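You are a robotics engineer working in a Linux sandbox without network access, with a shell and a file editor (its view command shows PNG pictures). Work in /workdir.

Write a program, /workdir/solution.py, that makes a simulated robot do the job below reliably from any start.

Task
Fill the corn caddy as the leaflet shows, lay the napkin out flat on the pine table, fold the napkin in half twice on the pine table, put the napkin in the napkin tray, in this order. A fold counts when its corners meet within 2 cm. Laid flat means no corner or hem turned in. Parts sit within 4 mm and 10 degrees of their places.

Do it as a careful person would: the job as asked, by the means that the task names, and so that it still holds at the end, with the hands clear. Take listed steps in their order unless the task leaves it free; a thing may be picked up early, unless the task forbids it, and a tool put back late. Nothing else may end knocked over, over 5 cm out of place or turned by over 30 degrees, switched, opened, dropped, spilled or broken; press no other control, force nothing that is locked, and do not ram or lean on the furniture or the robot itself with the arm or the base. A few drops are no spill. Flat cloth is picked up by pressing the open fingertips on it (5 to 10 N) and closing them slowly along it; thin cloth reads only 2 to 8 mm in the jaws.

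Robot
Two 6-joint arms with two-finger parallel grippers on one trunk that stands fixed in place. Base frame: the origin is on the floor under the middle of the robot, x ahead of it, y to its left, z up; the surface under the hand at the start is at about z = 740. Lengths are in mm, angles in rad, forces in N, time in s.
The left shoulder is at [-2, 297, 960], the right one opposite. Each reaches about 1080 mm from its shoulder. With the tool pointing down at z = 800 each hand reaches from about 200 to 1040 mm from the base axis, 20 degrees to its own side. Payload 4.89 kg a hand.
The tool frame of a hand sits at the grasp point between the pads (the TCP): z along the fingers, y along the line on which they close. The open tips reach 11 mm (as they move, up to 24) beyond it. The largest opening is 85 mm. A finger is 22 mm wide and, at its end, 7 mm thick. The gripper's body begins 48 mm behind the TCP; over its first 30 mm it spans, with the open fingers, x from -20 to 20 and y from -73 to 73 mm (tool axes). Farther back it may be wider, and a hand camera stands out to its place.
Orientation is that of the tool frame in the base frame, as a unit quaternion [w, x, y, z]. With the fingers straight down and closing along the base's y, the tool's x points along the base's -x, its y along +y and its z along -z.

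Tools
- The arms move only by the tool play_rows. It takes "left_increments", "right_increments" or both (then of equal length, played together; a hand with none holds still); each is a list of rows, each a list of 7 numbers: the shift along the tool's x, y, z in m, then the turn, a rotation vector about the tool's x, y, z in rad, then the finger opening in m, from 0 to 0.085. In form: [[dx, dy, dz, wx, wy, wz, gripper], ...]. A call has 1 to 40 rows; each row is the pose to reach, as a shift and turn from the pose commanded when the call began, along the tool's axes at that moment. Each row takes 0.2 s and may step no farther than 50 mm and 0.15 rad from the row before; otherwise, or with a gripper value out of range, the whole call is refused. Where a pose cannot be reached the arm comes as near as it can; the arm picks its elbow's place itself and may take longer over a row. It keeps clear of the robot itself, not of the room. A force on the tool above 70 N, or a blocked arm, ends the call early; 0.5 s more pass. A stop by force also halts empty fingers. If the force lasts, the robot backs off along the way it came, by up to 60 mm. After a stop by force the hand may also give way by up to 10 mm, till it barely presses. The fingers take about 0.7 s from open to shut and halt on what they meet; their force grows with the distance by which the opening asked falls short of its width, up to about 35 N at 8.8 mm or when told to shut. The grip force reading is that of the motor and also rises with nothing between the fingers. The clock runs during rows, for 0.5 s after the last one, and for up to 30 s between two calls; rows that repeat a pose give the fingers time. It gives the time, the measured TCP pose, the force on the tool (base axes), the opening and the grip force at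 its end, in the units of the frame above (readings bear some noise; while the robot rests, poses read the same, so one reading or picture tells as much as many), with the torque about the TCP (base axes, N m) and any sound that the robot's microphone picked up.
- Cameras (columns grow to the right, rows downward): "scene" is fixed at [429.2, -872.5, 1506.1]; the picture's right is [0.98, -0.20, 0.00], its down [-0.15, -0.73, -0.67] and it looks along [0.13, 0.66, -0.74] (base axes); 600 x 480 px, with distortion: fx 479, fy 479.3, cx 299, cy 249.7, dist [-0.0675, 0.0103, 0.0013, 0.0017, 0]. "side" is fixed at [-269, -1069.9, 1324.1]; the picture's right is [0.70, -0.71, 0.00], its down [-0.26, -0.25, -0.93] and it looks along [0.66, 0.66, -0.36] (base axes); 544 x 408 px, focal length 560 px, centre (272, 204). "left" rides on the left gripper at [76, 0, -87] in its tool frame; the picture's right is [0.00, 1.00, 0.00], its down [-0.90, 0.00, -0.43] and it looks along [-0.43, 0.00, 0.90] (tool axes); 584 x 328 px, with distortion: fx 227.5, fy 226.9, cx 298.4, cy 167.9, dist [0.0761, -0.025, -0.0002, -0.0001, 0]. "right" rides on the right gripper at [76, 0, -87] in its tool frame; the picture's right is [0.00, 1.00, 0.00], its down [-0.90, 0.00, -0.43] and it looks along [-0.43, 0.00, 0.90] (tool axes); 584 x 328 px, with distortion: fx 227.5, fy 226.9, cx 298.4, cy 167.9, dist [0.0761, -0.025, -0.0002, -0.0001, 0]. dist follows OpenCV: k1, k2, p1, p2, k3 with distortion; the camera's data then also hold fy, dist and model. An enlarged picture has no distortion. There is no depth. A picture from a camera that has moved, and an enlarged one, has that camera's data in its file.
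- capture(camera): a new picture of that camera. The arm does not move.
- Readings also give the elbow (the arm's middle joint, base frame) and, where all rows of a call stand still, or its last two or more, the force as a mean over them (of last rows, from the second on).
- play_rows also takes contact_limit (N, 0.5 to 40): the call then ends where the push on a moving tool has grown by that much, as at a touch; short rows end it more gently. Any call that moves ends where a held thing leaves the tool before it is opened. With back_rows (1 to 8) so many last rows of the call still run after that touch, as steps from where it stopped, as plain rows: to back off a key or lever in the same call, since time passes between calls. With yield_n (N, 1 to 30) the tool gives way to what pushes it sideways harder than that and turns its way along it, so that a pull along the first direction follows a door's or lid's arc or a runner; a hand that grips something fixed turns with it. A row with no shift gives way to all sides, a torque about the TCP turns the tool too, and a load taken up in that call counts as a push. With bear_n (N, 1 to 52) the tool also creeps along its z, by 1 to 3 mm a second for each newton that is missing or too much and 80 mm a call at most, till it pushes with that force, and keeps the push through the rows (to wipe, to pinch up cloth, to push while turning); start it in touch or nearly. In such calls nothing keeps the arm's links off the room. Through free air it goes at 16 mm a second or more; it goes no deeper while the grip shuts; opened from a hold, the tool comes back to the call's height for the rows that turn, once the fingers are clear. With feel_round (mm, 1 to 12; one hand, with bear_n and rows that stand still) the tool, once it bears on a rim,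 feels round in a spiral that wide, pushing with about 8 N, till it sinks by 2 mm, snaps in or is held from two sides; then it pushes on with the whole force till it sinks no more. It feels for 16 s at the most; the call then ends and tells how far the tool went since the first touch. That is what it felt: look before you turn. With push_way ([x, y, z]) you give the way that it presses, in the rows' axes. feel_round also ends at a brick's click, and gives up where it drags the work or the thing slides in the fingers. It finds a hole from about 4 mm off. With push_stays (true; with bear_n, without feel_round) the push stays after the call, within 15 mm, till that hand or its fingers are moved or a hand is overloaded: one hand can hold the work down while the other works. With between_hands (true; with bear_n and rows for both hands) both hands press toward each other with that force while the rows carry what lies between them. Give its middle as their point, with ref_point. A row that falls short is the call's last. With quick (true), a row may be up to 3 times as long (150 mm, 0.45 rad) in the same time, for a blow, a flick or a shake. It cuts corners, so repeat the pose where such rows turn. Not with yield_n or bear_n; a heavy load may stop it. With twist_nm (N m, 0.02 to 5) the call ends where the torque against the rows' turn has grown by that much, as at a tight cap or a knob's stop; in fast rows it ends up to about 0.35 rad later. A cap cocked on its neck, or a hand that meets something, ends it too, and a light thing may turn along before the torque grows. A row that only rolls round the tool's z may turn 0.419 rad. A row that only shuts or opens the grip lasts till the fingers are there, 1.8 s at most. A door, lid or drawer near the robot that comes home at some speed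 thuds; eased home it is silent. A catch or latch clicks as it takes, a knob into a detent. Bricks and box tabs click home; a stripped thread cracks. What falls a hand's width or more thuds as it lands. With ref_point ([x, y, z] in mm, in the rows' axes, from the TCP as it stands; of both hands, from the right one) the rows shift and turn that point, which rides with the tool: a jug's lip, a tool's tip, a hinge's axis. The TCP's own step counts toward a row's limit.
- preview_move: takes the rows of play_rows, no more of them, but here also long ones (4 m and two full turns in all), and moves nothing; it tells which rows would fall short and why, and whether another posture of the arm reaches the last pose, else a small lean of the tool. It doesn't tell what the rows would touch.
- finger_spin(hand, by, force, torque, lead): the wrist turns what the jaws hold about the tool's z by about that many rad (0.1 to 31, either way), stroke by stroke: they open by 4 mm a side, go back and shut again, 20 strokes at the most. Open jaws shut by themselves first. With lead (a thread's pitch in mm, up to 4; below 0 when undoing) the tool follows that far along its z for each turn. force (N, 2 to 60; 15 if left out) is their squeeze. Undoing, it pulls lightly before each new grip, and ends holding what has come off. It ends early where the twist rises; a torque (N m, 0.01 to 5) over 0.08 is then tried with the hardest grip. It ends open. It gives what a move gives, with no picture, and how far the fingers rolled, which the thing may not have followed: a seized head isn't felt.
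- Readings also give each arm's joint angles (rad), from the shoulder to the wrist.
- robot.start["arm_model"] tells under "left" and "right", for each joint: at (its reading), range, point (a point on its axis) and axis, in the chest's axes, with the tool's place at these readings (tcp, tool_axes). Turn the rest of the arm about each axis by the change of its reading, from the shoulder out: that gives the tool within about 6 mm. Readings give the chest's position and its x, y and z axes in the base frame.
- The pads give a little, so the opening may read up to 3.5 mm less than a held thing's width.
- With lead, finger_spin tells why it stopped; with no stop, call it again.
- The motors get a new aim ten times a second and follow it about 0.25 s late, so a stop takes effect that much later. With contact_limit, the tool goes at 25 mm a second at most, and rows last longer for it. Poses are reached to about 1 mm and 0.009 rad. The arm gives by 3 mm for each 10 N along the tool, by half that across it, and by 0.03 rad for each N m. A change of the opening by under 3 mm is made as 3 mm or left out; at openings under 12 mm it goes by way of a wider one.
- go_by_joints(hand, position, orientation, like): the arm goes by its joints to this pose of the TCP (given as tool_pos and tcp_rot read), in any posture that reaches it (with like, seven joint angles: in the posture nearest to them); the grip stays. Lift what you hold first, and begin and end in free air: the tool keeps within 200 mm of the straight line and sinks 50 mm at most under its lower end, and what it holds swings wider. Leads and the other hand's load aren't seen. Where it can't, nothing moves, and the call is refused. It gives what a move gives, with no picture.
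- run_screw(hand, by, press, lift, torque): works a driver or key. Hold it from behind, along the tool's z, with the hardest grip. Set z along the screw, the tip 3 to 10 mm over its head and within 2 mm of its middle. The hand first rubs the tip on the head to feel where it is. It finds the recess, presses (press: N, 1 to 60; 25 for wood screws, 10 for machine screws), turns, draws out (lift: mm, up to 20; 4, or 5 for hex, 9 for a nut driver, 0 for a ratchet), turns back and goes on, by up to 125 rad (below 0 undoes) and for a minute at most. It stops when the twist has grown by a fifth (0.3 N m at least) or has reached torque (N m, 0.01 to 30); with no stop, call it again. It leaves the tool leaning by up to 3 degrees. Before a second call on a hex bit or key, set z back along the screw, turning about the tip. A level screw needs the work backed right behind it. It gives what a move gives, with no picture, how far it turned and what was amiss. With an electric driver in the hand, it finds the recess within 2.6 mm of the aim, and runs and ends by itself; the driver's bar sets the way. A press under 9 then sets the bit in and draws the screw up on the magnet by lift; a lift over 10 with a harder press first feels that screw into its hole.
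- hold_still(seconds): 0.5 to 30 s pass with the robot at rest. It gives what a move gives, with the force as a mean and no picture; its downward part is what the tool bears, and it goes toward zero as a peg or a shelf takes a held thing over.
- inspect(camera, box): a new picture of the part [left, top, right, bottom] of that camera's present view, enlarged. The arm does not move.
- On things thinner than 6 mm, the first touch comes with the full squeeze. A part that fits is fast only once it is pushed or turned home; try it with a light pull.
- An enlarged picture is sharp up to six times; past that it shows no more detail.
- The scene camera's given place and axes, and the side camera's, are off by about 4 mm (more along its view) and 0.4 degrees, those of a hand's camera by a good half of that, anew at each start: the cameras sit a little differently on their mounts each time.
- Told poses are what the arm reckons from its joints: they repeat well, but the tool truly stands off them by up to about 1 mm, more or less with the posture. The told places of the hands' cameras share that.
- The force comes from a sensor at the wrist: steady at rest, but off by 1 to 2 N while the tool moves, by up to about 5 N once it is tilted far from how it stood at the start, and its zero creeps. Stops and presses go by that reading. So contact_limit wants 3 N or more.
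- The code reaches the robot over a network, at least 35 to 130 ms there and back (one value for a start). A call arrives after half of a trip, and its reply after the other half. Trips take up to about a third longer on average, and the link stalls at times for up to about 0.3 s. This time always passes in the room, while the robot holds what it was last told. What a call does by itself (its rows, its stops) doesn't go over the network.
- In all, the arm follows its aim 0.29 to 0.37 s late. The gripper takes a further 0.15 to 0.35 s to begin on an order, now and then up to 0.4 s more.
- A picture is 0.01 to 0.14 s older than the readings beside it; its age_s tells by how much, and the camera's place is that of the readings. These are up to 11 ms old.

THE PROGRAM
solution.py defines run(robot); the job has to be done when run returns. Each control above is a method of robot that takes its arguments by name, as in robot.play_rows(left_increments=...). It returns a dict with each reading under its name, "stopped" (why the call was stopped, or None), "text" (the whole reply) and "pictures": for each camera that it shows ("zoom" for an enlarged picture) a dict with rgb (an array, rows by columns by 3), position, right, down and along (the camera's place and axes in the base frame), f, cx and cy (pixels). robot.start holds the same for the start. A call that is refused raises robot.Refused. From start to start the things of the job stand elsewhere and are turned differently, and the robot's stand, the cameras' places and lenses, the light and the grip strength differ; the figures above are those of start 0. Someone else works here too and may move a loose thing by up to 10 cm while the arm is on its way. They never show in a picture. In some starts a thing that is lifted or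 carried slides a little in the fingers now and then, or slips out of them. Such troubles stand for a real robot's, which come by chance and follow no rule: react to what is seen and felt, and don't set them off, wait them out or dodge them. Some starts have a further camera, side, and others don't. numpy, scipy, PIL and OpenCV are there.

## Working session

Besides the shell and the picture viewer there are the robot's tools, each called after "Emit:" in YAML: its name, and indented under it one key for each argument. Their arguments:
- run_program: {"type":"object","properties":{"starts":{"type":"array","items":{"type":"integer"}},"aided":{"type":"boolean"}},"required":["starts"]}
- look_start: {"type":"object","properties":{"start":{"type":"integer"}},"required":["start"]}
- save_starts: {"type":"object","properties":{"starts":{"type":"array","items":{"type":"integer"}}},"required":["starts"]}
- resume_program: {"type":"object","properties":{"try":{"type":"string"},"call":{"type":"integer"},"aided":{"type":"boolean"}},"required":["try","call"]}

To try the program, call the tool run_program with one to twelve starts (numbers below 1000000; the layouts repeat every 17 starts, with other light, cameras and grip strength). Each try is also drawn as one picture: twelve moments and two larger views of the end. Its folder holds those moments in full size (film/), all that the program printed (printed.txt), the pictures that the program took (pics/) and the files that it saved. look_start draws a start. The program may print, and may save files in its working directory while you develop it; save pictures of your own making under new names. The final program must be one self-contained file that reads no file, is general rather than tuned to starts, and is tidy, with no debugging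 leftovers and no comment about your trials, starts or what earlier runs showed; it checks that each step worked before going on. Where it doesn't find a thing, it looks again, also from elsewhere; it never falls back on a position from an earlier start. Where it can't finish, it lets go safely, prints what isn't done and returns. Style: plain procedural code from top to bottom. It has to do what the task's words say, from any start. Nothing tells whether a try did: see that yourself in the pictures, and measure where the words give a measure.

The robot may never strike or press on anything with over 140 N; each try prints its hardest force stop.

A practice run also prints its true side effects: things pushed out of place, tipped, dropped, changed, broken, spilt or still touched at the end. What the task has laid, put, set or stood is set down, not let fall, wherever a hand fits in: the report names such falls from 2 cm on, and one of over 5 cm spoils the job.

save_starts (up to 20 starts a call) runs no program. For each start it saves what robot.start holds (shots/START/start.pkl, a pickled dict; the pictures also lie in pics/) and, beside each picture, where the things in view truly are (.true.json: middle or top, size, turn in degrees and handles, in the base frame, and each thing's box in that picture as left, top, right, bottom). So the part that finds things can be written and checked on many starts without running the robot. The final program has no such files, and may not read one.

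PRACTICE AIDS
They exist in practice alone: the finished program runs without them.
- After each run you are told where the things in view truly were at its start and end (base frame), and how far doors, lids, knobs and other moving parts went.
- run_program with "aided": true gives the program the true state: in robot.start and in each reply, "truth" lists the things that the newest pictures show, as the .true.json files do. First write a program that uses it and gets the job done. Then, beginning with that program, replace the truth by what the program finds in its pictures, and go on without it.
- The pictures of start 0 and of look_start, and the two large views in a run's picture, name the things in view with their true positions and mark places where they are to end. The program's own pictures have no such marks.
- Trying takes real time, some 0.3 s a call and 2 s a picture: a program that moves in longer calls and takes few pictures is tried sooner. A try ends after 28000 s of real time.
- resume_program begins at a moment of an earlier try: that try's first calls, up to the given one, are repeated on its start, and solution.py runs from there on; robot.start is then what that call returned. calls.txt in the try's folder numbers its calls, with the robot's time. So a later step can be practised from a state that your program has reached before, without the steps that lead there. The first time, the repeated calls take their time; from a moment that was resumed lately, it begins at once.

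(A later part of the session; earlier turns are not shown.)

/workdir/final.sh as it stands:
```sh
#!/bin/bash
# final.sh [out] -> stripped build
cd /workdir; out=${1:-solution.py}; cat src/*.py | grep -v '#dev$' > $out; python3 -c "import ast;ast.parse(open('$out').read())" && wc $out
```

Emit:
run_program:
  starts: [124,125,126,127,128,129,130,131,132,133,134,135]
  aided: false

```text
start 124: the program ran to its end; ended at 533 s after 344 calls; force stops 0; side effects: none; picture: runs/063_start124/film.png
truly, at the start (base frame, mm): corn caddy middle [491.0, -309.0, 756.0], turned -92.0 degrees; salt shaker middle [734.0, -144.0, 757.0], turned -178.0 degrees; chili shaker middle [680.0, -482.0, 772.0], turned -17.0 degrees; lavender shaker middle [625.0, -377.0, 784.0], turned -70.0 degrees; butter cup middle [770.0, -446.0, 768.0], turned -77.0 degrees; butter cup lid middle [657.0, -284.0, 764.0], turned -90.0 degrees; corn holder middle [817.0, -323.0, 749.0], turned -176.0 degrees; corn holder middle [732.0, -286.0, 761.0], turned 129.0 degrees; napkin middle [657.0, 58.0, 758.0], its own corners [[651.0, -37.0, 741.0], [584.0, 43.0, 741.0], [735.0, 145.0, 741.0], [741.0, 28.0, 770.0]], 25% lying open; pine table top [798.0, -190.0, 740.0], turned 90.0 degrees; napkin tray top [577.0, 358.0, 746.0], turned -76.0 degrees; seasoning board middle [693.0, -320.0, 758.0], turned -90.0 degrees; caddy leaflet middle [1008.0, -250.0, 873.0], turned -100.0 degrees; napkin tray middle [577.0, 358.0, 755.0], turned -76.0 degrees
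truly, at the end (base frame, mm): corn caddy middle [491.0, -309.0, 756.0], turned -92.0 degrees; salt shaker middle [525.0, -240.0, 778.0], turned -153.0 degrees; chili shaker middle [521.0, -310.0, 778.0], turned -16.0 degrees; lavender shaker middle [518.0, -381.0, 778.0], turned -70.0 degrees; butter cup middle [458.0, -308.0, 766.0], turned -73.0 degrees; butter cup lid middle [457.0, -308.0, 792.0], turned -91.0 degrees; corn holder middle [461.0, -237.0, 783.0], turned 61.0 degrees; corn holder middle [454.0, -378.0, 783.0], turned 47.0 degrees; napkin middle [571.0, 357.0, 748.0], its own corners [[676.0, 292.0, 747.0], [671.0, 297.0, 755.0], [671.0, 296.0, 754.0], [672.0, 294.0, 748.0]], 26% lying open; pine table top [798.0, -190.0, 740.0], turned 90.0 degrees; napkin tray top [577.0, 358.0, 746.0], turned -76.0 degrees; seasoning board middle [694.0, -321.0, 758.0], turned -90.0 degrees; napkin tray middle [577.0, 358.0, 755.0], turned -76.0 degrees
  349/ 567 fill_caddy yes 
  427/ 888 take_by_faces yes w 1.5 1.5 edge 400.7
  441/ 935 lay_flat yes 
  466/1011 first_fold yes 
  483/1057 take_by_faces yes w 2.0 2.0 edge 400.7
  483/1057 take_both_layers yes 
  493/1100 second_fold yes 
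  511/1186 take_by_faces yes w 2.7 2.7 edge 400.7
  524/1285 into_tray yes 
Done: the caddy is filled and the napkin lies folded in its tray.

start 125: the program ran to its end; ended at 1298 s after 647 calls; force stops 0; side effects: supper napkin is still touched; picture: runs/063_start125/film.png
truly, at the start (base frame, mm): corn caddy middle [451.0, -397.0, 756.0], turned -90.0 degrees; salt shaker middle [656.0, -258.0, 784.0], turned -19.0 degrees; chili shaker middle [723.0, -317.0, 772.0], turned 26.0 degrees; lavender shaker middle [750.0, -404.0, 772.0], turned -144.0 degrees; butter cup middle [662.0, -544.0, 760.0], turned 94.0 degrees; butter cup lid middle [593.0, -319.0, 764.0], turned -93.0 degrees; corn holder middle [586.0, -385.0, 761.0], turned 107.0 degrees; corn holder middle [671.0, -318.0, 761.0], turned -155.0 degrees; napkin middle [597.0, -68.0, 762.0], its own corners [[567.0, -167.0, 741.0], [513.0, -74.0, 741.0], [678.0, -2.0, 745.0], [604.0, -77.0, 802.0]], 22% lying open; pine table top [748.0, -240.0, 740.0], turned 90.0 degrees; napkin tray top [507.0, 288.0, 746.0], turned -81.0 degrees; seasoning board middle [628.0, -357.0, 758.0], turned -93.0 degrees; napkin tray middle [507.0, 288.0, 755.0], turned -81.0 degrees
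truly, at the end (base frame, mm): corn caddy middle [452.0, -397.0, 756.0], turned -90.0 degrees; salt shaker middle [482.0, -327.0, 778.0], turned -19.0 degrees; chili shaker middle [482.0, -397.0, 778.0], turned 26.0 degrees; lavender shaker middle [483.0, -466.0, 778.0], turned -144.0 degrees; butter cup middle [418.0, -397.0, 766.0], turned 94.0 degrees; butter cup lid middle [419.0, -396.0, 792.0], turned -93.0 degrees; corn holder middle [418.0, -326.0, 783.0], turned 16.0 degrees; corn holder middle [419.0, -467.0, 783.0], turned 171.0 degrees; napkin middle [495.0, -73.0, 743.0], its own corners [[348.0, -136.0, 740.0], [564.0, -201.0, 752.0], [535.0, 91.0, 742.0], [335.0, 94.0, 730.0]], 67% lying open; pine table top [748.0, -240.0, 740.0], turned 90.0 degrees; napkin tray top [507.0, 288.0, 746.0], turned -81.0 degrees; napkin tray middle [507.0, 288.0, 755.0], turned -81.0 degrees; seasoning board middle [628.0, -357.0, 758.0], turned -93.0 degrees
  305/ 497 fill_caddy yes 
  392/ 900 take_by_faces yes w 1.7 1.7 edge 349.8
  406/ 946 lay_flat yes 
  431/1022 first_fold yes 
  458/1097 take_by_faces no w 0.0 0.0 edge 349.8
  464/1104 take_both_layers no 
  464/1104 second_fold no 
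  656/1971 take_by_faces yes w 1.7 1.7 edge 349.8
  740/2365 take_by_faces yes w 2.1 1.7 edge 349.8
  768/2450 take_by_faces yes w 1.7 1.7 edge 349.8
  824/2659 take_by_faces yes w 1.7 1.7 edge 349.8
  839/2700 lay_flat yes 
  865/2782 first_fold yes 
  884/2840 take_by_faces yes w 2.1 2.1 edge 349.8
  884/2840 take_both_layers yes 
  893/2882 second_fold yes 
  912/2936 take_by_faces yes w 2.3 2.7 edge 349.8
  925/2998 into_tray no 
 1162/3967 take_by_faces yes w 1.7 1.7 edge 349.8
 1191/4086 take_by_faces yes w 1.7 1.7 edge 349.8
 1205/4146 lay_flat yes 
 1232/4238 first_fold yes 
 1258/4350 take_by_faces no w 1.7 0.0 edge 349.8
 1265/4376 take_both_layers no 
 1265/4376 second_fold no 
 1298/4565 CUT OFF by the practice wall-clock guard

start 126: the program ran to its end; ended at 543 s after 324 calls; force stops 0; side effects: none; picture: runs/063_start126/film.png
truly, at the start (base frame, mm): corn caddy middle [497.0, -351.0, 756.0], turned -95.0 degrees; salt shaker middle [735.0, -291.0, 784.0], turned -165.0 degrees; chili shaker middle [582.0, -479.0, 757.0], turned -91.0 degrees; lavender shaker middle [813.0, -413.0, 772.0], turned -62.0 degrees; butter cup middle [657.0, -406.0, 772.0], turned -90.0 degrees; butter cup lid middle [657.0, -334.0, 764.0], turned -90.0 degrees; corn holder middle [685.0, -537.0, 749.0], turned 82.0 degrees; corn holder middle [787.0, -295.0, 749.0], turned -23.0 degrees; napkin middle [669.0, -66.0, 761.0], its own corners [[677.0, -168.0, 741.0], [585.0, -100.0, 741.0], [731.0, 40.0, 741.0], [752.0, -67.0, 747.0]], 23% lying open; pine table top [798.0, -240.0, 740.0], turned 90.0 degrees; napkin tray top [552.0, 272.0, 746.0], turned -95.0 degrees; seasoning board middle [693.0, -370.0, 758.0], turned -90.0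 degrees; napkin tray middle [552.0, 272.0, 755.0], turned -95.0 degrees
truly, at the end (base frame, mm): corn caddy middle [497.0, -351.0, 756.0], turned -95.0 degrees; salt shaker middle [534.0, -284.0, 778.0], turned -165.0 degrees; chili shaker middle [527.0, -354.0, 778.0], turned -81.0 degrees; lavender shaker middle [521.0, -423.0, 778.0], turned -62.0 degrees; butter cup middle [464.0, -348.0, 766.0], turned -90.0 degrees; butter cup lid middle [463.0, -347.0, 792.0], turned -90.0 degrees; corn holder middle [470.0, -278.0, 783.0], turned -133.0 degrees; corn holder middle [457.0, -416.0, 783.0], turned -29.0 degrees; napkin middle [557.0, 284.0, 748.0], its own corners [[460.0, 209.0, 750.0], [460.0, 216.0, 747.0], [465.0, 216.0, 757.0], [461.0, 214.0, 750.0]], 26% lying open; pine table top [798.0, -240.0, 740.0], turned 90.0 degrees; napkin tray top [552.0, 272.0, 746.0], turned -95.0 degrees; seasoning board middle [693.0, -370.0, 758.0], turned -90.0 degrees; napkin tray middle [552.0, 272.0, 755.0], turned -95.0 degrees
  311/ 504 fill_caddy yes 
  427/1033 take_by_faces yes w 1.6 1.6 edge 403.0
  452/1110 lay_flat yes 
  475/1200 first_fold yes 
  494/1256 take_by_faces yes w 1.9 1.9 edge 403.0
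  494/1256 take_both_layers yes 
  504/1334 second_fold yes 
  522/1423 take_by_faces yes w 2.9 2.9 edge 403.0
  534/1503 into_tray yes 
Done: the caddy is filled and the napkin lies folded in its tray.

start 127: the program ran to its end; ended at 1436 s after 753 calls; force stops 0; side effects: supper napkin is still touched; picture: runs/063_start127/film.png
truly, at the start (base frame, mm): corn caddy middle [472.0, -400.0, 756.0], turned -92.0 degrees; salt shaker middle [608.0, -372.0, 784.0], turned -64.0 degrees; chili shaker middle [602.0, -594.0, 757.0], turned -179.0 degrees; lavender shaker middle [754.0, -399.0, 772.0], turned 116.0 degrees; butter cup middle [607.0, -456.0, 772.0], turned -90.0 degrees; butter cup lid middle [719.0, -579.0, 752.0], turned 63.0 degrees; corn holder middle [667.0, -368.0, 761.0], turned 153.0 degrees; corn holder middle [744.0, -470.0, 749.0], turned 127.0 degrees; napkin middle [567.0, -50.0, 760.0], its own corners [[557.0, -134.0, 741.0], [492.0, -54.0, 741.0], [646.0, 49.0, 742.0], [585.0, -38.0, 793.0]], 23% lying open; pine table top [748.0, -290.0, 740.0], turned 90.0 degrees; napkin tray top [535.0, 238.0, 746.0], turned -67.0 degrees; napkin tray middle [535.0, 238.0, 755.0], turned -67.0 degrees; seasoning board middle [643.0, -420.0, 758.0], turned -90.0 degrees
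truly, at the end (base frame, mm): corn caddy middle [472.0, -400.0, 756.0], turned -92.0 degrees; salt shaker middle [505.0, -331.0, 778.0], turned -65.0 degrees; chili shaker middle [502.0, -401.0, 778.0], turned -62.0 degrees; lavender shaker middle [500.0, -470.0, 778.0], turned 117.0 degrees; butter cup middle [438.0, -399.0, 766.0], turned -89.0 degrees; butter cup lid middle [438.0, -399.0, 792.0], turned 63.0 degrees; corn holder middle [440.0, -330.0, 783.0], turned -11.0 degrees; corn holder middle [436.0, -468.0, 783.0], turned 179.0 degrees; napkin middle [549.0, -88.0, 743.0], its own corners [[374.0, 4.0, 746.0], [726.0, -17.0, 752.0], [731.0, -12.0, 741.0], [376.0, 2.0, 744.0]], 50% lying open; pine table top [748.0, -290.0, 740.0], turned 90.0 degrees; napkin tray top [535.0, 238.0, 746.0], turned -67.0 degrees; seasoning board middle [643.0, -420.0, 758.0], turned -90.0 degrees; caddy leaflet middle [931.0, -363.0, 873.0], turned -86.0 degrees; napkin tray middle [535.0, 238.0, 755.0], turned -67.0 degrees
  297/ 457 fill_caddy yes 
  372/ 759 take_by_faces yes w 1.5 1.5 edge 350.1
  383/ 813 lay_flat yes 
  408/ 894 first_fold yes 
  425/ 946 take_by_faces yes w 1.9 1.9 edge 350.1
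  425/ 946 take_both_layers yes 
  434/ 988 second_fold yes 
  452/1066 take_by_faces yes w 2.2 3.0 edge 350.1
  464/1166 into_tray no 
  585/1706 take_by_faces yes w 1.5 1.5 edge 350.1
  599/1751 lay_flat yes 
  624/1824 first_fold yes 
  642/1870 take_by_faces no w 0.0 1.9 edge 350.1
  676/1967 take_by_faces no w 0.0 1.5 edge 350.1
  682/2002 take_both_layers no 
  682/2002 second_fold no 
  719/2173 take_by_faces no w 1.5 0.0 edge 350.1
  772/2343 take_by_faces yes w 1.5 1.5 edge 350.1
  787/2394 lay_flat yes 
  811/2468 first_fold no 
  862/2673 take_by_faces no w 1.5 0.0 edge 350.1
  932/2864 take_by_faces yes w 1.5 1.5 edge 350.1
  970/2939 take_by_faces no w 1.5 0.0 edge 350.1
 1032/3060 take_by_faces yes w 1.5 1.5 edge 350.1
 1070/3147 take_by_faces yes w 1.5 1.5 edge 350.1
 1132/3302 take_by_faces yes w 1.5 1.5 edge 350.1
 1186/3430 take_by_faces yes w 1.5 1.5 edge 350.1
 1221/3514 take_by_faces yes w 1.5 1.5 edge 350.1
 1245/3581 lay_flat yes 
 1269/3710 first_fold no 
 1353/4193 take_by_faces yes w 1.5 1.5 edge 350.1
 1390/4354 take_by_faces yes w 1.5 1.5 edge 350.1
 1403/4423 lay_flat yes 
 1436/4562 CUT OFF by the practice wall-clock guard

start 128: the program ran to its end; ended at 603 s after 365 calls; force stops 0; side effects: none; picture: runs/063_start128/film.png
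truly, at the start (base frame, mm): corn caddy middle [401.0, -364.0, 756.0], turned -86.0 degrees; salt shaker middle [693.0, -307.0, 772.0], turned -80.0 degrees; chili shaker middle [590.0, -306.0, 784.0], turned -144.0 degrees; lavender shaker middle [488.0, -328.0, 760.0], turned 98.0 degrees; butter cup middle [601.0, -531.0, 760.0], turned -110.0 degrees; butter cup lid middle [543.0, -422.0, 764.0], turned -97.0 degrees; corn holder middle [707.0, -382.0, 749.0], turned 44.0 degrees; corn holder middle [669.0, -228.0, 749.0], turned -145.0 degrees; napkin middle [551.0, 22.0, 762.0], its own corners [[541.0, -70.0, 741.0], [478.0, 13.0, 741.0], [619.0, 113.0, 741.0], [576.0, 41.0, 790.0]], 21% lying open; pine table top [698.0, -240.0, 740.0], turned 90.0 degrees; napkin tray top [477.0, 320.0, 746.0], turned -67.0 degrees; seasoning board middle [593.0, -370.0, 758.0], turned -90.0 degrees; napkin tray middle [477.0, 320.0, 755.0], turned -67.0 degrees
truly, at the end (base frame, mm): corn caddy middle [401.0, -364.0, 756.0], turned -86.0 degrees; salt shaker middle [425.0, -292.0, 778.0], turned -80.0 degrees; chili shaker middle [431.0, -361.0, 778.0], turned -144.0 degrees; lavender shaker middle [436.0, -430.0, 778.0], turned -133.0 degrees; butter cup middle [367.0, -366.0, 766.0], turned -109.0 degrees; butter cup lid middle [367.0, -366.0, 792.0], turned -82.0 degrees; corn holder middle [361.0, -297.0, 783.0], turned -89.0 degrees; corn holder middle [373.0, -435.0, 783.0], turned 151.0 degrees; napkin middle [483.0, 324.0, 749.0], its own corners [[436.0, 213.0, 747.0], [431.0, 219.0, 747.0], [430.0, 218.0, 750.0], [433.0, 214.0, 749.0]], 26% lying open; pine table top [698.0, -240.0, 740.0], turned 90.0 degrees; napkin tray top [477.0, 320.0, 746.0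], turned -67.0 degrees; seasoning board middle [593.0, -370.0, 758.0], turned -90.0 degrees; napkin tray middle [477.0, 320.0, 755.0], turned -67.0 degrees
  356/ 554 fill_caddy yes 
  497/1203 take_by_faces yes w 1.5 1.5 edge 300.2
  510/1252 lay_flat yes 
  536/1367 first_fold yes 
  554/1436 take_by_faces yes w 2.0 2.0 edge 300.2
  554/1436 take_both_layers yes 
  563/1487 second_fold yes 
  582/1567 take_by_faces yes w 3.6 3.2 edge 300.2
  594/1646 into_tray yes 
Done: the caddy is filled and the napkin lies folded in its tray.

start 129: the program ran to its end; ended at 1362 s after 808 calls; force stops 0; side effects: supper napkin is still touched; picture: runs/063_start129/film.png
truly, at the start (base frame, mm): corn caddy middle [369.0, -424.0, 756.0], turned -89.0 degrees; salt shaker middle [605.0, -366.0, 784.0], turned 150.0 degrees; chili shaker middle [678.0, -463.0, 772.0], turned -117.0 degrees; lavender shaker middle [599.0, -581.0, 757.0], turned 6.0 degrees; butter cup middle [552.0, -458.0, 772.0], turned 149.0 degrees; butter cup lid middle [502.0, -385.0, 764.0], turned -84.0 degrees; corn holder middle [462.0, -602.0, 749.0], turned 146.0 degrees; corn holder middle [563.0, -562.0, 749.0], turned 127.0 degrees; napkin middle [580.0, -84.0, 763.0], its own corners [[577.0, -181.0, 741.0], [503.0, -107.0, 741.0], [643.0, 3.0, 741.0], [589.0, -79.0, 803.0]], 22% lying open; pine table top [648.0, -290.0, 740.0], turned 90.0 degrees; napkin tray top [435.0, 234.0, 746.0], turned -71.0 degrees; seasoning board middle [542.0, -417.0, 758.0], turned -84.0 degrees; napkin tray middle [435.0, 234.0, 755.0], turned -71.0 degrees
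truly, at the end (base frame, mm): corn caddy middle [369.0, -424.0, 756.0], turned -89.0 degrees; salt shaker middle [397.0, -353.0, 778.0], turned 153.0 degrees; chili shaker middle [399.0, -423.0, 778.0], turned -118.0 degrees; lavender shaker middle [400.0, -493.0, 778.0], turned -45.0 degrees; butter cup middle [335.0, -425.0, 766.0], turned 150.0 degrees; butter cup lid middle [335.0, -425.0, 792.0], turned -83.0 degrees; corn holder middle [334.0, -355.0, 783.0], turned -171.0 degrees; corn holder middle [336.0, -494.0, 783.0], turned -62.0 degrees; napkin middle [400.0, -107.0, 743.0], its own corners [[241.0, -288.0, 739.0], [459.0, -247.0, 742.0], [470.0, 65.0, 745.0], [248.0, 55.0, 752.0]], 80% lying open; pine table top [648.0, -290.0, 740.0], turned 90.0 degrees; napkin tray top [435.0, 234.0, 746.0], turned -71.0 degrees; napkin tray middle [435.0, 234.0, 755.0], turned -71.0 degrees; seasoning board middle [542.0, -417.0, 758.0], turned -84.0 degrees
  367/ 598 fill_caddy yes 
  480/1164 take_by_faces yes w 1.6 1.6 edge 253.5
  492/1213 lay_flat yes 
  512/1303 first_fold yes 
  529/1384 take_by_faces yes w 1.6 1.6 edge 253.5
  537/1420 take_both_layers no 
  537/1420 second_fold no 
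  626/1812 take_by_faces yes w 1.6 1.6 edge 253.5
  678/1979 take_by_faces yes w 8.8 1.6 edge 253.5
  689/2038 lay_flat yes 
  715/2181 first_fold yes 
  732/2244 take_by_faces yes w 2.0 1.6 edge 253.5
  732/2244 take_both_layers yes 
  740/2291 second_fold no 
  818/2615 take_by_faces yes w 2.0 1.6 edge 253.5
  844/2689 take_by_faces yes w 2.0 1.6 edge 253.5
  885/2812 take_by_faces yes w 2.4 1.6 edge 253.5
  914/2879 lay_flat yes 
  938/2945 first_fold yes 
  962/3008 take_by_faces no w 0.0 2.0 edge 253.5
  968/3023 take_both_layers no 
  968/3023 second_fold no 
 1058/3349 take_by_faces yes w 1.6 1.6 edge 253.5
 1081/3399 lay_flat yes 
 1107/3478 first_fold no 
 1148/3665 take_by_faces yes w 1.6 1.6 edge 253.5
 1189/3851 take_by_faces no w 0.0 0.0 edge 253.5
 1247/4117 take_by_faces yes w 1.6 1.6 edge 253.5
 1312/4400 take_by_faces no w 0.0 1.6 edge 253.5
 1362/4568 CUT OFF by the practice wall-clock guard

start 130: the program ran to its end; ended at 1206 s after 725 calls; force stops 1, the hardest at 70 N; side effects: none; picture: runs/063_start130/film.png
truly, at the start (base frame, mm): corn caddy middle [318.0, -331.0, 756.0], turned -94.0 degrees; salt shaker middle [531.0, -254.0, 784.0], turned -120.0 degrees; chili shaker middle [612.0, -430.0, 757.0], turned 89.0 degrees; lavender shaker middle [621.0, -239.0, 772.0], turned -121.0 degrees; butter cup middle [464.0, -509.0, 760.0], turned 149.0 degrees; butter cup lid middle [447.0, -366.0, 764.0], turned -73.0 degrees; corn holder middle [664.0, -298.0, 749.0], turned 21.0 degrees; corn holder middle [520.0, -413.0, 761.0], turned -135.0 degrees; napkin middle [439.0, 38.0, 761.0], its own corners [[450.0, -60.0, 741.0], [362.0, 9.0, 741.0], [498.0, 124.0, 741.0], [488.0, 30.0, 796.0]], 24% lying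 open; pine table top [598.0, -190.0, 740.0], turned 90.0 degrees; napkin tray top [349.0, 335.0, 746.0], turned -83.0 degrees; seasoning board middle [491.0, -327.0, 758.0], turned -92.0 degrees; caddy leaflet middle [808.0, -222.0, 873.0], turned -86.0 degrees
truly, at the end (base frame, mm): corn caddy middle [318.0, -331.0, 756.0], turned -94.0 degrees; salt shaker middle [353.0, -263.0, 778.0], turned -120.0 degrees; chili shaker middle [348.0, -333.0, 778.0], turned 178.0 degrees; lavender shaker middle [343.0, -403.0, 778.0], turned -121.0 degrees; butter cup middle [284.0, -329.0, 766.0], turned 159.0 degrees; butter cup lid middle [285.0, -329.0, 792.0], turned -73.0 degrees; corn holder middle [280.0, -398.0, 783.0], turned -18.0 degrees; corn holder middle [288.0, -258.0, 783.0], turned 7.0 degrees; napkin middle [346.0, 332.0, 749.0], its own corners [[250.0, 396.0, 747.0], [262.0, 400.0, 747.0], [254.0, 407.0, 763.0], [245.0, 407.0, 747.0]], 27% lying open; pine table top [598.0, -190.0, 740.0], turned 90.0 degrees; napkin tray top [349.0, 335.0, 746.0], turned -83.0 degrees; seasoning board middle [491.0, -327.0, 758.0], turned -92.0 degrees; napkin tray middle [349.0, 335.0, 755.0], turned -83.0 degrees
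  410/ 636 fill_caddy yes 
  562/1194 STOP stopped in row 6 (left hand): the force on the tool passed its limit at 70 N (the readings
 1044/2755 lay_flat yes 
 1068/2839 first_fold yes 
 1097/2950 second_fold yes 
 1118/3027 into_tray yes 
 1205/3155 fill_caddy yes 
Done: the caddy is filled and the napkin lies folded in its tray.

start 131: the program ran to its end; ended at 498 s after 332 calls; force stops 0; side effects: none; picture: runs/063_start131/film.png
truly, at the start (base frame, mm): corn caddy middle [443.0, -436.0, 756.0], turned -91.0 degrees; salt shaker middle [755.0, -520.0, 772.0], turned -110.0 degrees; chili shaker middle [747.0, -326.0, 772.0], turned -155.0 degrees; lavender shaker middle [649.0, -314.0, 784.0], turned 10.0 degrees; butter cup middle [673.0, -515.0, 772.0], turned 60.0 degrees; butter cup lid middle [759.0, -394.0, 752.0], turned -75.0 degrees; corn holder middle [549.0, -490.0, 749.0], turned -2.0 degrees; corn holder middle [703.0, -448.0, 761.0], turned 104.0 degrees; napkin middle [639.0, -51.0, 761.0], its own corners [[621.0, -141.0, 741.0], [557.0, -45.0, 741.0], [719.0, 14.0, 741.0], [663.0, -45.0, 782.0]], 22% lying open; pine table top [748.0, -290.0, 740.0], turned 90.0 degrees; napkin tray top [537.0, 252.0, 746.0], turned -90.0 degrees; seasoning board middle [643.0, -420.0, 758.0], turned -90.0 degrees; napkin tray middle [537.0, 252.0, 755.0], turned -90.0 degrees
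truly, at the end (base frame, mm): corn caddy middle [443.0, -436.0, 756.0], turned -91.0 degrees; salt shaker middle [474.0, -366.0, 778.0], turned -110.0 degrees; chili shaker middle [474.0, -436.0, 778.0], turned -155.0 degrees; lavender shaker middle [471.0, -506.0, 778.0], turned 10.0 degrees; butter cup middle [410.0, -435.0, 766.0], turned 57.0 degrees; butter cup lid middle [409.0, -436.0, 792.0], turned -70.0 degrees; corn holder middle [409.0, -505.0, 783.0], turned 26.0 degrees; corn holder middle [409.0, -365.0, 783.0], turned 10.0 degrees; napkin middle [545.0, 267.0, 748.0], its own corners [[456.0, 188.0, 749.0], [455.0, 187.0, 747.0], [456.0, 185.0, 747.0], [455.0, 189.0, 749.0]], 26% lying open; pine table top [748.0, -290.0, 740.0], turned 90.0 degrees; napkin tray top [537.0, 252.0, 746.0], turned -90.0 degrees; seasoning board middle [643.0, -420.0, 758.0], turned -90.0 degrees; napkin tray middle [537.0, 252.0, 755.0], turned -90.0 degrees
  313/ 487 fill_caddy yes 
  389/ 777 take_by_faces yes w 1.6 1.6 edge 351.8
  402/ 837 lay_flat yes 
  430/ 928 first_fold yes 
  449/ 976 take_by_faces yes w 2.1 2.1 edge 351.8
  449/ 976 take_both_layers yes 
  457/1019 second_fold yes 
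  476/1091 take_by_faces yes w 2.3 2.9 edge 351.8
  488/1181 into_tray yes 
Done: the caddy is filled and the napkin lies folded in its tray.

start 132: the program ran to its end; ended at 1410 s after 806 calls; force stops 0; side effects: supper napkin is still touched; picture: runs/063_start132/film.png
truly, at the start (base frame, mm): corn caddy middle [356.0, -407.0, 756.0], turned -84.0 degrees; salt shaker middle [560.0, -371.0, 784.0], turned -120.0 degrees; chili shaker middle [591.0, -501.0, 784.0], turned 148.0 degrees; lavender shaker middle [504.0, -457.0, 784.0], turned 128.0 degrees; butter cup middle [673.0, -355.0, 760.0], turned 153.0 degrees; butter cup lid middle [656.0, -441.0, 752.0], turned -14.0 degrees; corn holder middle [547.0, -555.0, 749.0], turned 71.0 degrees; corn holder middle [485.0, -355.0, 761.0], turned -56.0 degrees; napkin middle [518.0, -53.0, 762.0], its own corners [[496.0, -134.0, 741.0], [435.0, -51.0, 741.0], [605.0, 16.0, 741.0], [528.0, -65.0, 801.0]], 22% lying open; pine table top [648.0, -290.0, 740.0], turned 90.0 degrees; napkin tray top [436.0, 259.0, 746.0], turned -90.0 degrees; seasoning board middle [527.0, -409.0, 758.0], turned -91.0 degrees; caddy leaflet middle [868.0, -336.0, 873.0], turned -102.0 degrees; napkin tray middle [436.0, 259.0, 755.0], turned -90.0 degrees
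truly, at the end (base frame, mm): corn caddy middle [356.0, -407.0, 756.0], turned -84.0 degrees; salt shaker middle [379.0, -334.0, 778.0], turned -119.0 degrees; chili shaker middle [387.0, -404.0, 778.0], turned 149.0 degrees; lavender shaker middle [393.0, -473.0, 778.0], turned 129.0 degrees; butter cup middle [323.0, -411.0, 766.0], turned 153.0 degrees; butter cup lid middle [323.0, -410.0, 792.0], turned -14.0 degrees; corn holder middle [330.0, -480.0, 783.0], turned 12.0 degrees; corn holder middle [315.0, -341.0, 783.0], turned -15.0 degrees; napkin middle [414.0, -80.0, 743.0], its own corners [[582.0, 79.0, 761.0], [254.0, 84.0, 773.0], [258.0, -253.0, 769.0], [578.0, -253.0, 741.0]], 94% lying open; pine table top [648.0, -290.0, 740.0], turned 90.0 degrees; napkin tray top [436.0, 259.0, 746.0], turned -90.0 degrees; napkin tray middle [436.0, 259.0, 755.0], turned -90.0 degrees; seasoning board middle [527.0, -409.0, 758.0], turned -91.0 degrees
  348/ 566 fill_caddy yes 
  424/ 868 take_by_faces yes w 1.6 1.6 edge 253.6
  436/ 912 lay_flat yes 
  460/ 993 first_fold yes 
  486/1077 take_by_faces no w 0.0 1.6 edge 253.6
  492/1101 take_both_layers no 
  492/1101 second_fold no 
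  604/1636 take_by_faces yes w 1.6 1.6 edge 253.6
  628/1697 lay_flat yes 
  652/1785 first_fold yes 
  670/1827 take_by_faces yes w 2.0 2.0 edge 253.6
  670/1827 take_both_layers yes 
  678/1870 second_fold no 
  796/2382 take_by_faces yes w 1.6 1.6 edge 253.6
  831/2474 take_by_faces yes w 1.6 1.6 edge 253.6
  843/2514 lay_flat yes 
  881/2667 first_fold no 
  936/2875 take_by_faces yes w 1.6 1.6 edge 253.6
  961/2935 take_by_faces yes w 1.6 1.6 edge 253.6
  973/2969 lay_flat yes 
 1000/3035 first_fold no 
 1036/3140 take_by_faces yes w 1.6 1.6 edge 253.6
 1071/3225 take_by_faces yes w 1.6 1.6 edge 253.6
 1135/3374 take_by_faces yes w 1.6 1.6 edge 253.6
 1147/3400 lay_flat yes 
 1171/3465 first_fold no 
 1226/3664 take_by_faces yes w 1.6 1.6 edge 253.6
 1289/3997 take_by_faces yes w 1.6 2.0 edge 253.6
 1314/4107 take_by_faces yes w 2.0 1.6 edge 253.6
 1350/4226 take_by_faces yes w 1.6 0.8 edge 253.6
 1410/4566 take_by_faces yes w 1.6 1.6 edge 253.6
 1410/4566 CUT OFF by the practice wall-clock guard

start 133: the program ran to its end; ended at 496 s after 360 calls; force stops 0; side effects: none; picture: runs/063_start133/film.png
truly, at the start (base frame, mm): corn caddy middle [348.0, -305.0, 756.0], turned -85.0 degrees; salt shaker middle [538.0, -462.0, 772.0], turned -68.0 degrees; chili shaker middle [674.0, -233.0, 772.0], turned 150.0 degrees; lavender shaker middle [495.0, -272.0, 784.0], turned 7.0 degrees; butter cup middle [564.0, -353.0, 772.0], turned 122.0 degrees; butter cup lid middle [678.0, -393.0, 752.0], turned 172.0 degrees; corn holder middle [597.0, -267.0, 761.0], turned -16.0 degrees; corn holder middle [460.0, -381.0, 751.0], turned 16.0 degrees; napkin middle [558.0, 48.0, 759.0], its own corners [[532.0, -73.0, 741.0], [474.0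, 31.0, 741.0], [631.0, 128.0, 741.0], [570.0, 65.0, 791.0]], 23% lying open; pine table top [648.0, -190.0, 740.0], turned 90.0 degrees; napkin tray top [388.0, 362.0, 746.0], turned -88.0 degrees; seasoning board middle [551.0, -317.0, 758.0], turned -92.0 degrees; napkin tray middle [388.0, 362.0, 755.0], turned -88.0 degrees; caddy leaflet middle [868.0, -239.0, 873.0], turned -90.0 degrees
truly, at the end (base frame, mm): corn caddy middle [348.0, -305.0, 756.0], turned -85.0 degrees; salt shaker middle [371.0, -232.0, 778.0], turned -67.0 degrees; chili shaker middle [379.0, -303.0, 778.0], turned 151.0 degrees; lavender shaker middle [385.0, -372.0, 778.0], turned 7.0 degrees; butter cup middle [315.0, -309.0, 766.0], turned 122.0 degrees; butter cup lid middle [314.0, -308.0, 792.0], turned 172.0 degrees; corn holder middle [308.0, -239.0, 783.0], turned 0.0 degrees; corn holder middle [320.0, -378.0, 783.0], turned 102.0 degrees; napkin middle [392.0, 376.0, 748.0], its own corners [[302.0, 299.0, 749.0], [303.0, 296.0, 749.0], [301.0, 294.0, 748.0], [302.0, 299.0, 747.0]], 26% lying open; pine table top [648.0, -190.0, 740.0], turned 90.0 degrees; napkin tray top [388.0, 362.0, 746.0], turned -88.0 degrees; seasoning board middle [551.0, -317.0, 758.0], turned -92.0 degrees; napkin tray middle [388.0, 362.0, 755.0], turned -88.0 degrees
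  290/ 467 fill_caddy yes 
  351/ 716 take_by_faces yes w 2.0 1.6 edge 251.8
  397/ 900 take_by_faces yes w 1.6 1.6 edge 251.8
  409/ 946 lay_flat yes 
  431/1017 first_fold yes 
  448/1063 take_by_faces yes w 2.0 2.0 edge 251.8
  448/1063 take_both_layers yes 
  457/1106 second_fold yes 
  475/1190 take_by_faces yes w 2.4 2.8 edge 251.8
  487/1277 into_tray yes 
Done: the caddy is filled and the napkin lies folded in its tray.

start 134: the program ran to its end; ended at 924 s after 513 calls; force stops 0; side effects: none; picture: runs/063_start134/film.png
truly, at the start (base frame, mm): corn caddy middle [451.0, -371.0, 756.0], turned -96.0 degrees; salt shaker middle [750.0, -456.0, 772.0], turned 146.0 degrees; chili shaker middle [639.0, -541.0, 772.0], turned -103.0 degrees; lavender shaker middle [759.0, -283.0, 757.0], turned -85.0 degrees; butter cup middle [578.0, -447.0, 772.0], turned -101.0 degrees; butter cup lid middle [593.0, -323.0, 764.0], turned 117.0 degrees; corn holder middle [771.0, -375.0, 749.0], turned -75.0 degrees; corn holder middle [648.0, -231.0, 749.0], turned -15.0 degrees; napkin middle [618.0, -101.0, 760.0], its own corners [[594.0, -194.0, 741.0], [546.0, -98.0, 741.0], [706.0, -40.0, 741.0], [631.0, -86.0, 785.0]], 23% lying open; pine table top [748.0, -240.0, 740.0], turned 90.0 degrees; napkin tray top [529.0, 294.0, 746.0], turned -106.0 degrees; seasoning board middle [630.0, -379.0, 758.0], turned -87.0 degrees; napkin tray middle [529.0, 294.0, 755.0], turned -106.0 degrees
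truly, at the end (base frame, mm): corn caddy middle [451.0, -373.0, 756.0], turned -96.0 degrees; salt shaker middle [489.0, -307.0, 778.0], turned 145.0 degrees; chili shaker middle [480.0, -376.0, 778.0], turned -103.0 degrees; lavender shaker middle [474.0, -446.0, 778.0], turned 38.0 degrees; butter cup middle [418.0, -370.0, 766.0], turned -102.0 degrees; butter cup lid middle [418.0, -370.0, 792.0], turned 176.0 degrees; corn holder middle [410.0, -439.0, 783.0], turned 112.0 degrees; corn holder middle [425.0, -301.0, 783.0], turned 116.0 degrees; napkin middle [535.0, 296.0, 749.0], its own corners [[426.0, 244.0, 747.0], [428.0, 248.0, 747.0], [428.0, 249.0, 747.0], [427.0, 251.0, 753.0]], 26% lying open; pine table top [748.0, -240.0, 740.0], turned 90.0 degrees; napkin tray top [529.0, 294.0, 746.0], turned -106.0 degrees; seasoning board middle [630.0, -379.0, 758.0], turned -87.0 degrees; napkin tray middle [529.0, 294.0, 755.0], turned -106.0 degrees
  487/ 778 fill_caddy yes 
  573/1106 take_by_faces yes w 1.6 1.9 edge 353.7
  600/1228 take_by_faces yes w 1.9 2.9 edge 353.7
  660/1514 take_by_faces yes w 1.6 1.6 edge 353.7
  713/1658 take_by_faces yes w 1.6 1.6 edge 353.7
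  736/1725 lay_flat yes 
  760/1794 first_fold no 
  803/1930 take_by_faces yes w 1.6 1.6 edge 353.7
  817/1999 lay_flat yes 
  844/2105 first_fold yes 
  874/2234 take_by_faces yes w 1.9 1.9 edge 353.7
  874/2234 take_both_layers yes 
  882/2268 second_fold yes 
  902/2362 take_by_faces yes w 2.9 2.9 edge 353.7
  915/2447 into_tray yes 
Done: the caddy is filled and the napkin lies folded in its tray.

start 135: the program ran to its end; ended at 805 s after 533 calls; force stops 0; side effects: none; picture: runs/063_start135/film.png
truly, at the start (base frame, mm): corn caddy middle [394.0, -413.0, 756.0], turned -86.0 degrees; salt shaker middle [685.0, -452.0, 772.0], turned -47.0 degrees; chili shaker middle [535.0, -577.0, 772.0], turned -37.0 degrees; lavender shaker middle [566.0, -461.0, 784.0], turned 82.0 degrees; butter cup middle [720.0, -371.0, 760.0], turned 39.0 degrees; butter cup lid middle [535.0, -362.0, 764.0], turned 133.0 degrees; corn holder middle [627.0, -307.0, 761.0], turned -101.0 degrees; corn holder middle [610.0, -452.0, 761.0], turned -175.0 degrees; napkin middle [498.0, -70.0, 762.0], its own corners [[470.0, -162.0, 741.0], [439.0, -85.0, 741.0], [588.0, -22.0, 742.0], [530.0, -66.0, 787.0]], 22% lying open; pine table top [698.0, -290.0, 740.0], turned 90.0 degrees; napkin tray top [442.0, 249.0, 746.0], turned -85.0 degrees; seasoning board middle [593.0, -417.0, 758.0], turned -92.0 degrees; napkin tray middle [442.0, 249.0, 755.0], turned -85.0 degrees
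truly, at the end (base frame, mm): corn caddy middle [394.0, -412.0, 756.0], turned -86.0 degrees; salt shaker middle [421.0, -340.0, 778.0], turned -47.0 degrees; chili shaker middle [425.0, -410.0, 778.0], turned -38.0 degrees; lavender shaker middle [429.0, -479.0, 778.0], turned 81.0 degrees; butter cup middle [361.0, -414.0, 766.0], turned 39.0 degrees; butter cup lid middle [361.0, -414.0, 792.0], turned 133.0 degrees; corn holder middle [365.0, -484.0, 783.0], turned -171.0 degrees; corn holder middle [356.0, -344.0, 783.0], turned -14.0 degrees; napkin middle [453.0, 259.0, 749.0], its own corners [[375.0, 166.0, 748.0], [372.0, 169.0, 747.0], [371.0, 173.0, 750.0], [375.0, 173.0, 747.0]], 26% lying open; pine table top [698.0, -290.0, 740.0], turned 90.0 degrees; napkin tray top [442.0, 249.0, 746.0], turned -85.0 degrees; seasoning board middle [593.0, -417.0, 758.0], turned -92.0 degrees; napkin tray middle [442.0, 249.0, 755.0], turned -85.0 degrees
  309/ 510 fill_caddy yes 
  388/ 853 take_by_faces no w 1.7 0.0 edge 302.0
  439/1022 take_by_faces yes w 1.7 1.7 edge 302.0
  553/1566 take_by_faces yes w 1.7 1.7 edge 302.0
  579/1640 take_by_faces yes w 1.7 1.7 edge 302.0
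  639/1825 take_by_faces yes w 1.7 1.7 edge 302.0
  653/1866 lay_flat yes 
  679/1949 first_fold yes 
  697/2002 take_by_faces yes w 2.1 2.1 edge 302.0
  697/2002 take_both_layers yes 
  706/2059 second_fold yes 
  725/2145 take_by_faces yes w 2.7 2.7 edge 302.0
  737/2249 into_tray yes 
  804/2356 fill_caddy yes 
Done: the caddy is filled and the napkin lies folded in its tray.
```

```bash
cd /workdir; ./final.sh; cmp solution.py dev/final_b.py && echo restored
for r in 061 063; do for d in $(ls -d runs/${r}_start* | sort -t t -k3 -n); do echo "$d $(tail -1 $d/calls.txt | cut -c1-60) | $(tail -1 $d/printed.txt | cut -c1-50)"; done; done
echo; for s in 125 132; do echo == $s; awk '{print substr($0,1,170)}' runs/063_start$s/calls.txt | grep -nE "" | sed -n '1,2p'; done; ls runs/063_start125/pics | wc -l; ls runs/063_start125/pics | tail -5
```

```text
  2181  14710 107152 solution.py
restored
runs/061_start112 522 844.6 s play_rows | Done: the caddy is filled and the napkin lies fold
runs/061_start113 1242 2479.3 s play_rows | Not done: the napkin is not laid flat, folded or p
runs/061_start114 530 960.3 s play_rows | Done: the caddy is filled and the napkin lies fold
runs/061_start115 610 940.6 s play_rows | Done: the caddy is filled and the napkin lies fold
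runs/061_start116 931 1846.9 s play_rows | Done: the caddy is filled and the napkin lies fold
runs/061_start117 811 1618.2 s play_rows | Done: the caddy is filled and the napkin lies fold
runs/061_start118 679 1157.5 s play_rows | Done: the caddy is filled and the napkin lies fold
runs/061_start119 362 594.9 s play_rows | Done: the caddy is filled and the napkin lies fold
runs/061_start120 396 650.7 s play_rows | Done: the caddy is filled and the napkin lies fold
runs/061_start121 417 818.7 s play_rows | Done: the caddy is filled and the napkin lies fold
runs/061_start122 440 764.8 s play_rows | Done: the caddy is filled and the napkin lies fold
runs/061_start123 433 773.4 s play_rows | Done: the caddy is filled and the napkin lies fold
runs/063_start124 344 533.1 s play_rows | Done: the caddy is filled and the napkin lies fold
runs/063_start125 647 1298.4 s play_rows |  1298/4565 CUT OFF by the practice wall-clock guar
runs/063_start126 324 542.8 s play_rows | Done: the caddy is filled and the napkin lies fold
runs/063_start127 753 1435.9 s play_rows |  1436/4562 CUT OFF by the practice wall-clock guar
runs/063_start128 365 603.2 s play_rows | Done: the caddy is filled and the napkin lies fold
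runs/063_start129 808 1362.1 s play_rows |  1362/4568 CUT OFF by the practice wall-clock guar
runs/063_start130 725 1206.2 s play_rows | Done: the caddy is filled and the napkin lies fold
runs/063_start131 332 497.6 s play_rows | Done: the caddy is filled and the napkin lies fold
runs/063_start132 806 1410.2 s play_rows |  1410/4566 CUT OFF by the practice wall-clock guar
runs/063_start133 360 495.7 s play_rows | Done: the caddy is filled and the napkin lies fold
runs/063_start134 513 924.3 s play_rows | Done: the caddy is filled and the napkin lies fold
runs/063_start135 533 805.0 s play_rows | Done: the caddy is filled and the napkin lies fold

== 125
1:1 1.9 s play_rows
2:2 3.6 s play_rows
== 132
1:1 2.0 s play_rows
2:2 3.5 s play_rows
276
691_zoom.png
693_zoom.json
693_zoom.png
703_zoom.json
703_zoom.png
```

View /workdir/runs/063_start130/film.png

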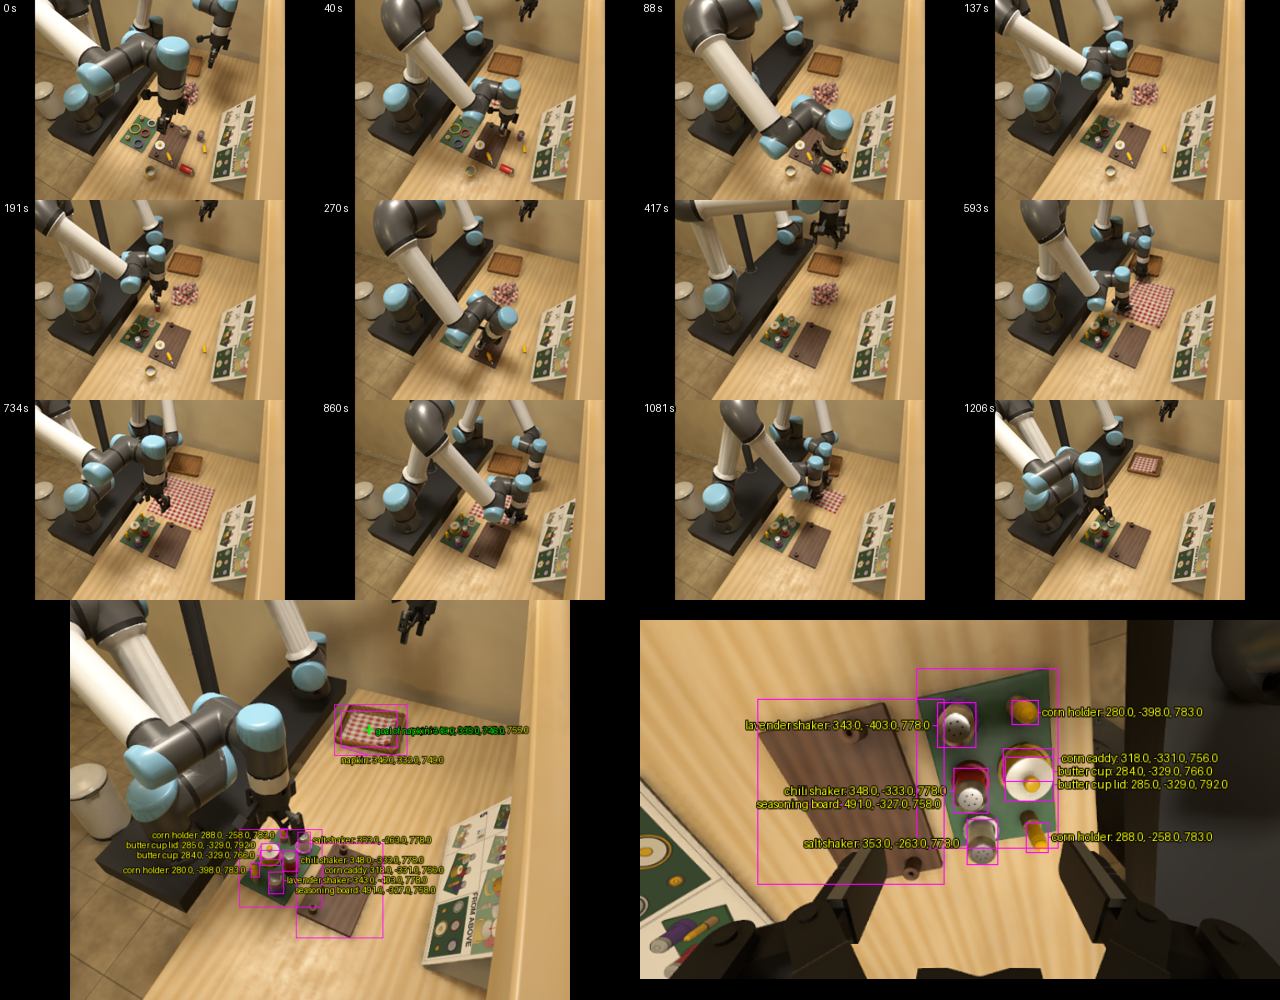

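```bash
cd /workdir; python3 - <<'EOF'
import numpy as np, itertools
C={124:[[676,292,747],[671,297,755],[671,296,754],[672,294,748]],126:[[460,209,750],[460,216,747],[465,216,757],[461,214,750]],
128:[[436,213,747],[431,219,747],[430,218,750],[433,214,749]],130:[[250,396,747],[262,400,747],[254,407,763],[245,407,747]],
131:[[456,188,749],[455,187,747],[456,185,747],[455,189,749]],133:[[302,299,749],[303,296,749],[301,294,748],[302,299,747]],
134:[[426,244,747],[428,248,747],[428,249,747],[427,251,753]],135:[[375,166,748],[372,169,747],[371,173,750],[375,173,747]]}
for s,c in C.items():
    c=np.array(c,float); print(s,'corner gap %.1f mm'%max(np.linalg.norm(a-b) for a,b in itertools.combinations(c,2)))
EOF
echo 130; awk '$2>1118{print $4}' runs/063_start130/calls.txt | tr '\n' ' '; echo; echo 135; awk '$2>737{print $4}' runs/063_start135/calls.txt | tr '\n' ' '; echo
grep -n -A32 "^def check_seats" solution.py; grep -n -A30 "^def fill_caddy" solution.py
timeout 20 python3 dev/names.py solution.py; grep -nE "#dev|_Late|open\(|import time|truth" solution.py
```

```text
124 corner gap 10.7 mm
126 corner gap 11.2 mm
128 corner gap 8.4 mm
130 corner gap 19.8 mm
131 corner gap 4.6 mm
133 corner gap 5.2 mm
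134 corner gap 9.3 mm
135 corner gap 8.3 mm
130
play_rows inspect play_rows play_rows inspect play_rows inspect play_rows capture inspect play_rows capture inspect play_rows capture inspect preview_move preview_move preview_move preview_move play_rows inspect play_rows inspect preview_move preview_move play_rows play_rows play_rows play_rows play_rows preview_move play_rows capture inspect play_rows inspect play_rows play_rows play_rows inspect play_rows preview_move preview_move play_rows inspect play_rows inspect play_rows inspect play_rows inspect play_rows capture inspect play_rows capture inspect play_rows capture inspect preview_move preview_move preview_move preview_move play_rows inspect play_rows inspect play_rows inspect play_rows inspect play_rows capture inspect play_rows capture inspect play_rows capture inspect preview_move preview_move preview_move preview_move play_rows inspect play_rows inspect play_rows 
135
play_rows inspect play_rows play_rows inspect play_rows inspect play_rows capture inspect play_rows capture inspect play_rows capture inspect preview_move preview_move preview_move preview_move preview_move preview_move play_rows inspect play_rows inspect play_rows inspect play_rows inspect play_rows capture inspect play_rows capture inspect play_rows capture inspect preview_move preview_move preview_move preview_move preview_move preview_move play_rows inspect play_rows inspect play_rows inspect play_rows inspect play_rows capture inspect play_rows capture inspect play_rows capture inspect preview_move preview_move preview_move preview_move preview_move preview_move play_rows inspect play_rows inspect play_rows 
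1146:def check_seats():
1147-    """Looks at the caddy from two sides and keeps only those parts on the list that are seen in their seats."""
1148-    pics = []
1149-    for yaw in (90, -90):
1150-        aim_at(state['caddy']['p'], yaw, 150, 300, 5)
1151-        pics.append(photo(surround([state['caddy'], *map(seat_of, state['seated'])], 25)))
1152-    state['caddy'] = find_base('caddy', pics, state['caddy']['p'], 200) or state['caddy']
1153-    things, seen = known_things(), []
1154-    for k in state['seated']:
1155-        others = [other for other in things if other['kind'] == 'caddy' or dist(other['p'], seat_of(k)['p']) > 1]
1156-        item = rated(fit(seat_of(k), pics, (2, 2, 1, 3, 3, 3), (4, 2), others), pics, others)
1157-        if believable(item, others) and sits(item, k):
1158-            seen.append(k)
1159-    state['seated'] = [k for k in state['seated'] if k in seen or (SEATS[k][0] == 'cup' and k + 1 in seen)]
1160-    return len(state['seated']) == len(SEATS)
1161-
1162-
1163-def fill_caddy():
1164-    """Fills the caddy's empty seats in the leaflet's order, and tells whether every part has been seen in its place."""
1165-    for attempt in range(3):
1166-        survey()
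1167-        for step in ((0, 1, 2), (3,), (4,), (5, 6)):
1168-            while any(k not in state['seated'] for k in step):
1169-                if not fill_one([k for k in step if k not in state['seated']]):
1170-                    return False
1171-        if attempt == 2 or check_seats():
1172-            return True
1173-
1174-
1175-# ---------------------------------------------------------------- seeing the napkin
1176-
1177-SIDE = 355.0                        # the napkin's side
1178-CHECK = SIDE / 24                   # one square of its pattern
1163:def fill_caddy():
1164-    """Fills the caddy's empty seats in the leaflet's order, and tells whether every part has been seen in its place."""
1165-    for attempt in range(3):
1166-        survey()
1167-        for step in ((0, 1, 2), (3,), (4,), (5, 6)):
1168-            while any(k not in state['seated'] for k in step):
1169-                if not fill_one([k for k in step if k not in state['seated']]):
1170-                    return False
1171-        if attempt == 2 or check_seats():
1172-            return True
1173-
1174-
1175-# ---------------------------------------------------------------- seeing the napkin
1176-
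1177-SIDE = 355.0                        # the napkin's side
1178-CHECK = SIDE / 24                   # one square of its pattern
1179-
1180-
1181-def cloth_map(rgb, seen, in_tray=False):
1182-    """Finds the red and white napkin in a top map: its mask, red squares, outline and the run of its weave."""
1183-    L = np.log(smooth(rgb, 1.2) + 4)
1184-    bg, rg = L[..., 2] - L[..., 1], L[..., 0] - L[..., 1]
1185-    lit = seen & (L[..., 0] > np.percentile(L[..., 0][seen], 70) - 0.6)
1186-    wood = lit & (bg < np.percentile(bg[lit], 45))
1187-    tint = bg + 1.3 * rg
1188-    tint -= np.median(tint[wood])
1189-    red = seen & (tint > 0.6) & (cv2.morphologyEx(tint, cv2.MORPH_TOPHAT, np.ones((25, 25))) > 0.5)
1190-    peaks = red & (tint == cv2.dilate(tint, disc(7)))
1191-    labels = cv2.connectedComponents(np.uint8(grow(red, 17)))[1]
1192-    votes = np.bincount(labels[peaks], minlength=2)
1193-    if votes.max() < 8:
unused []
```

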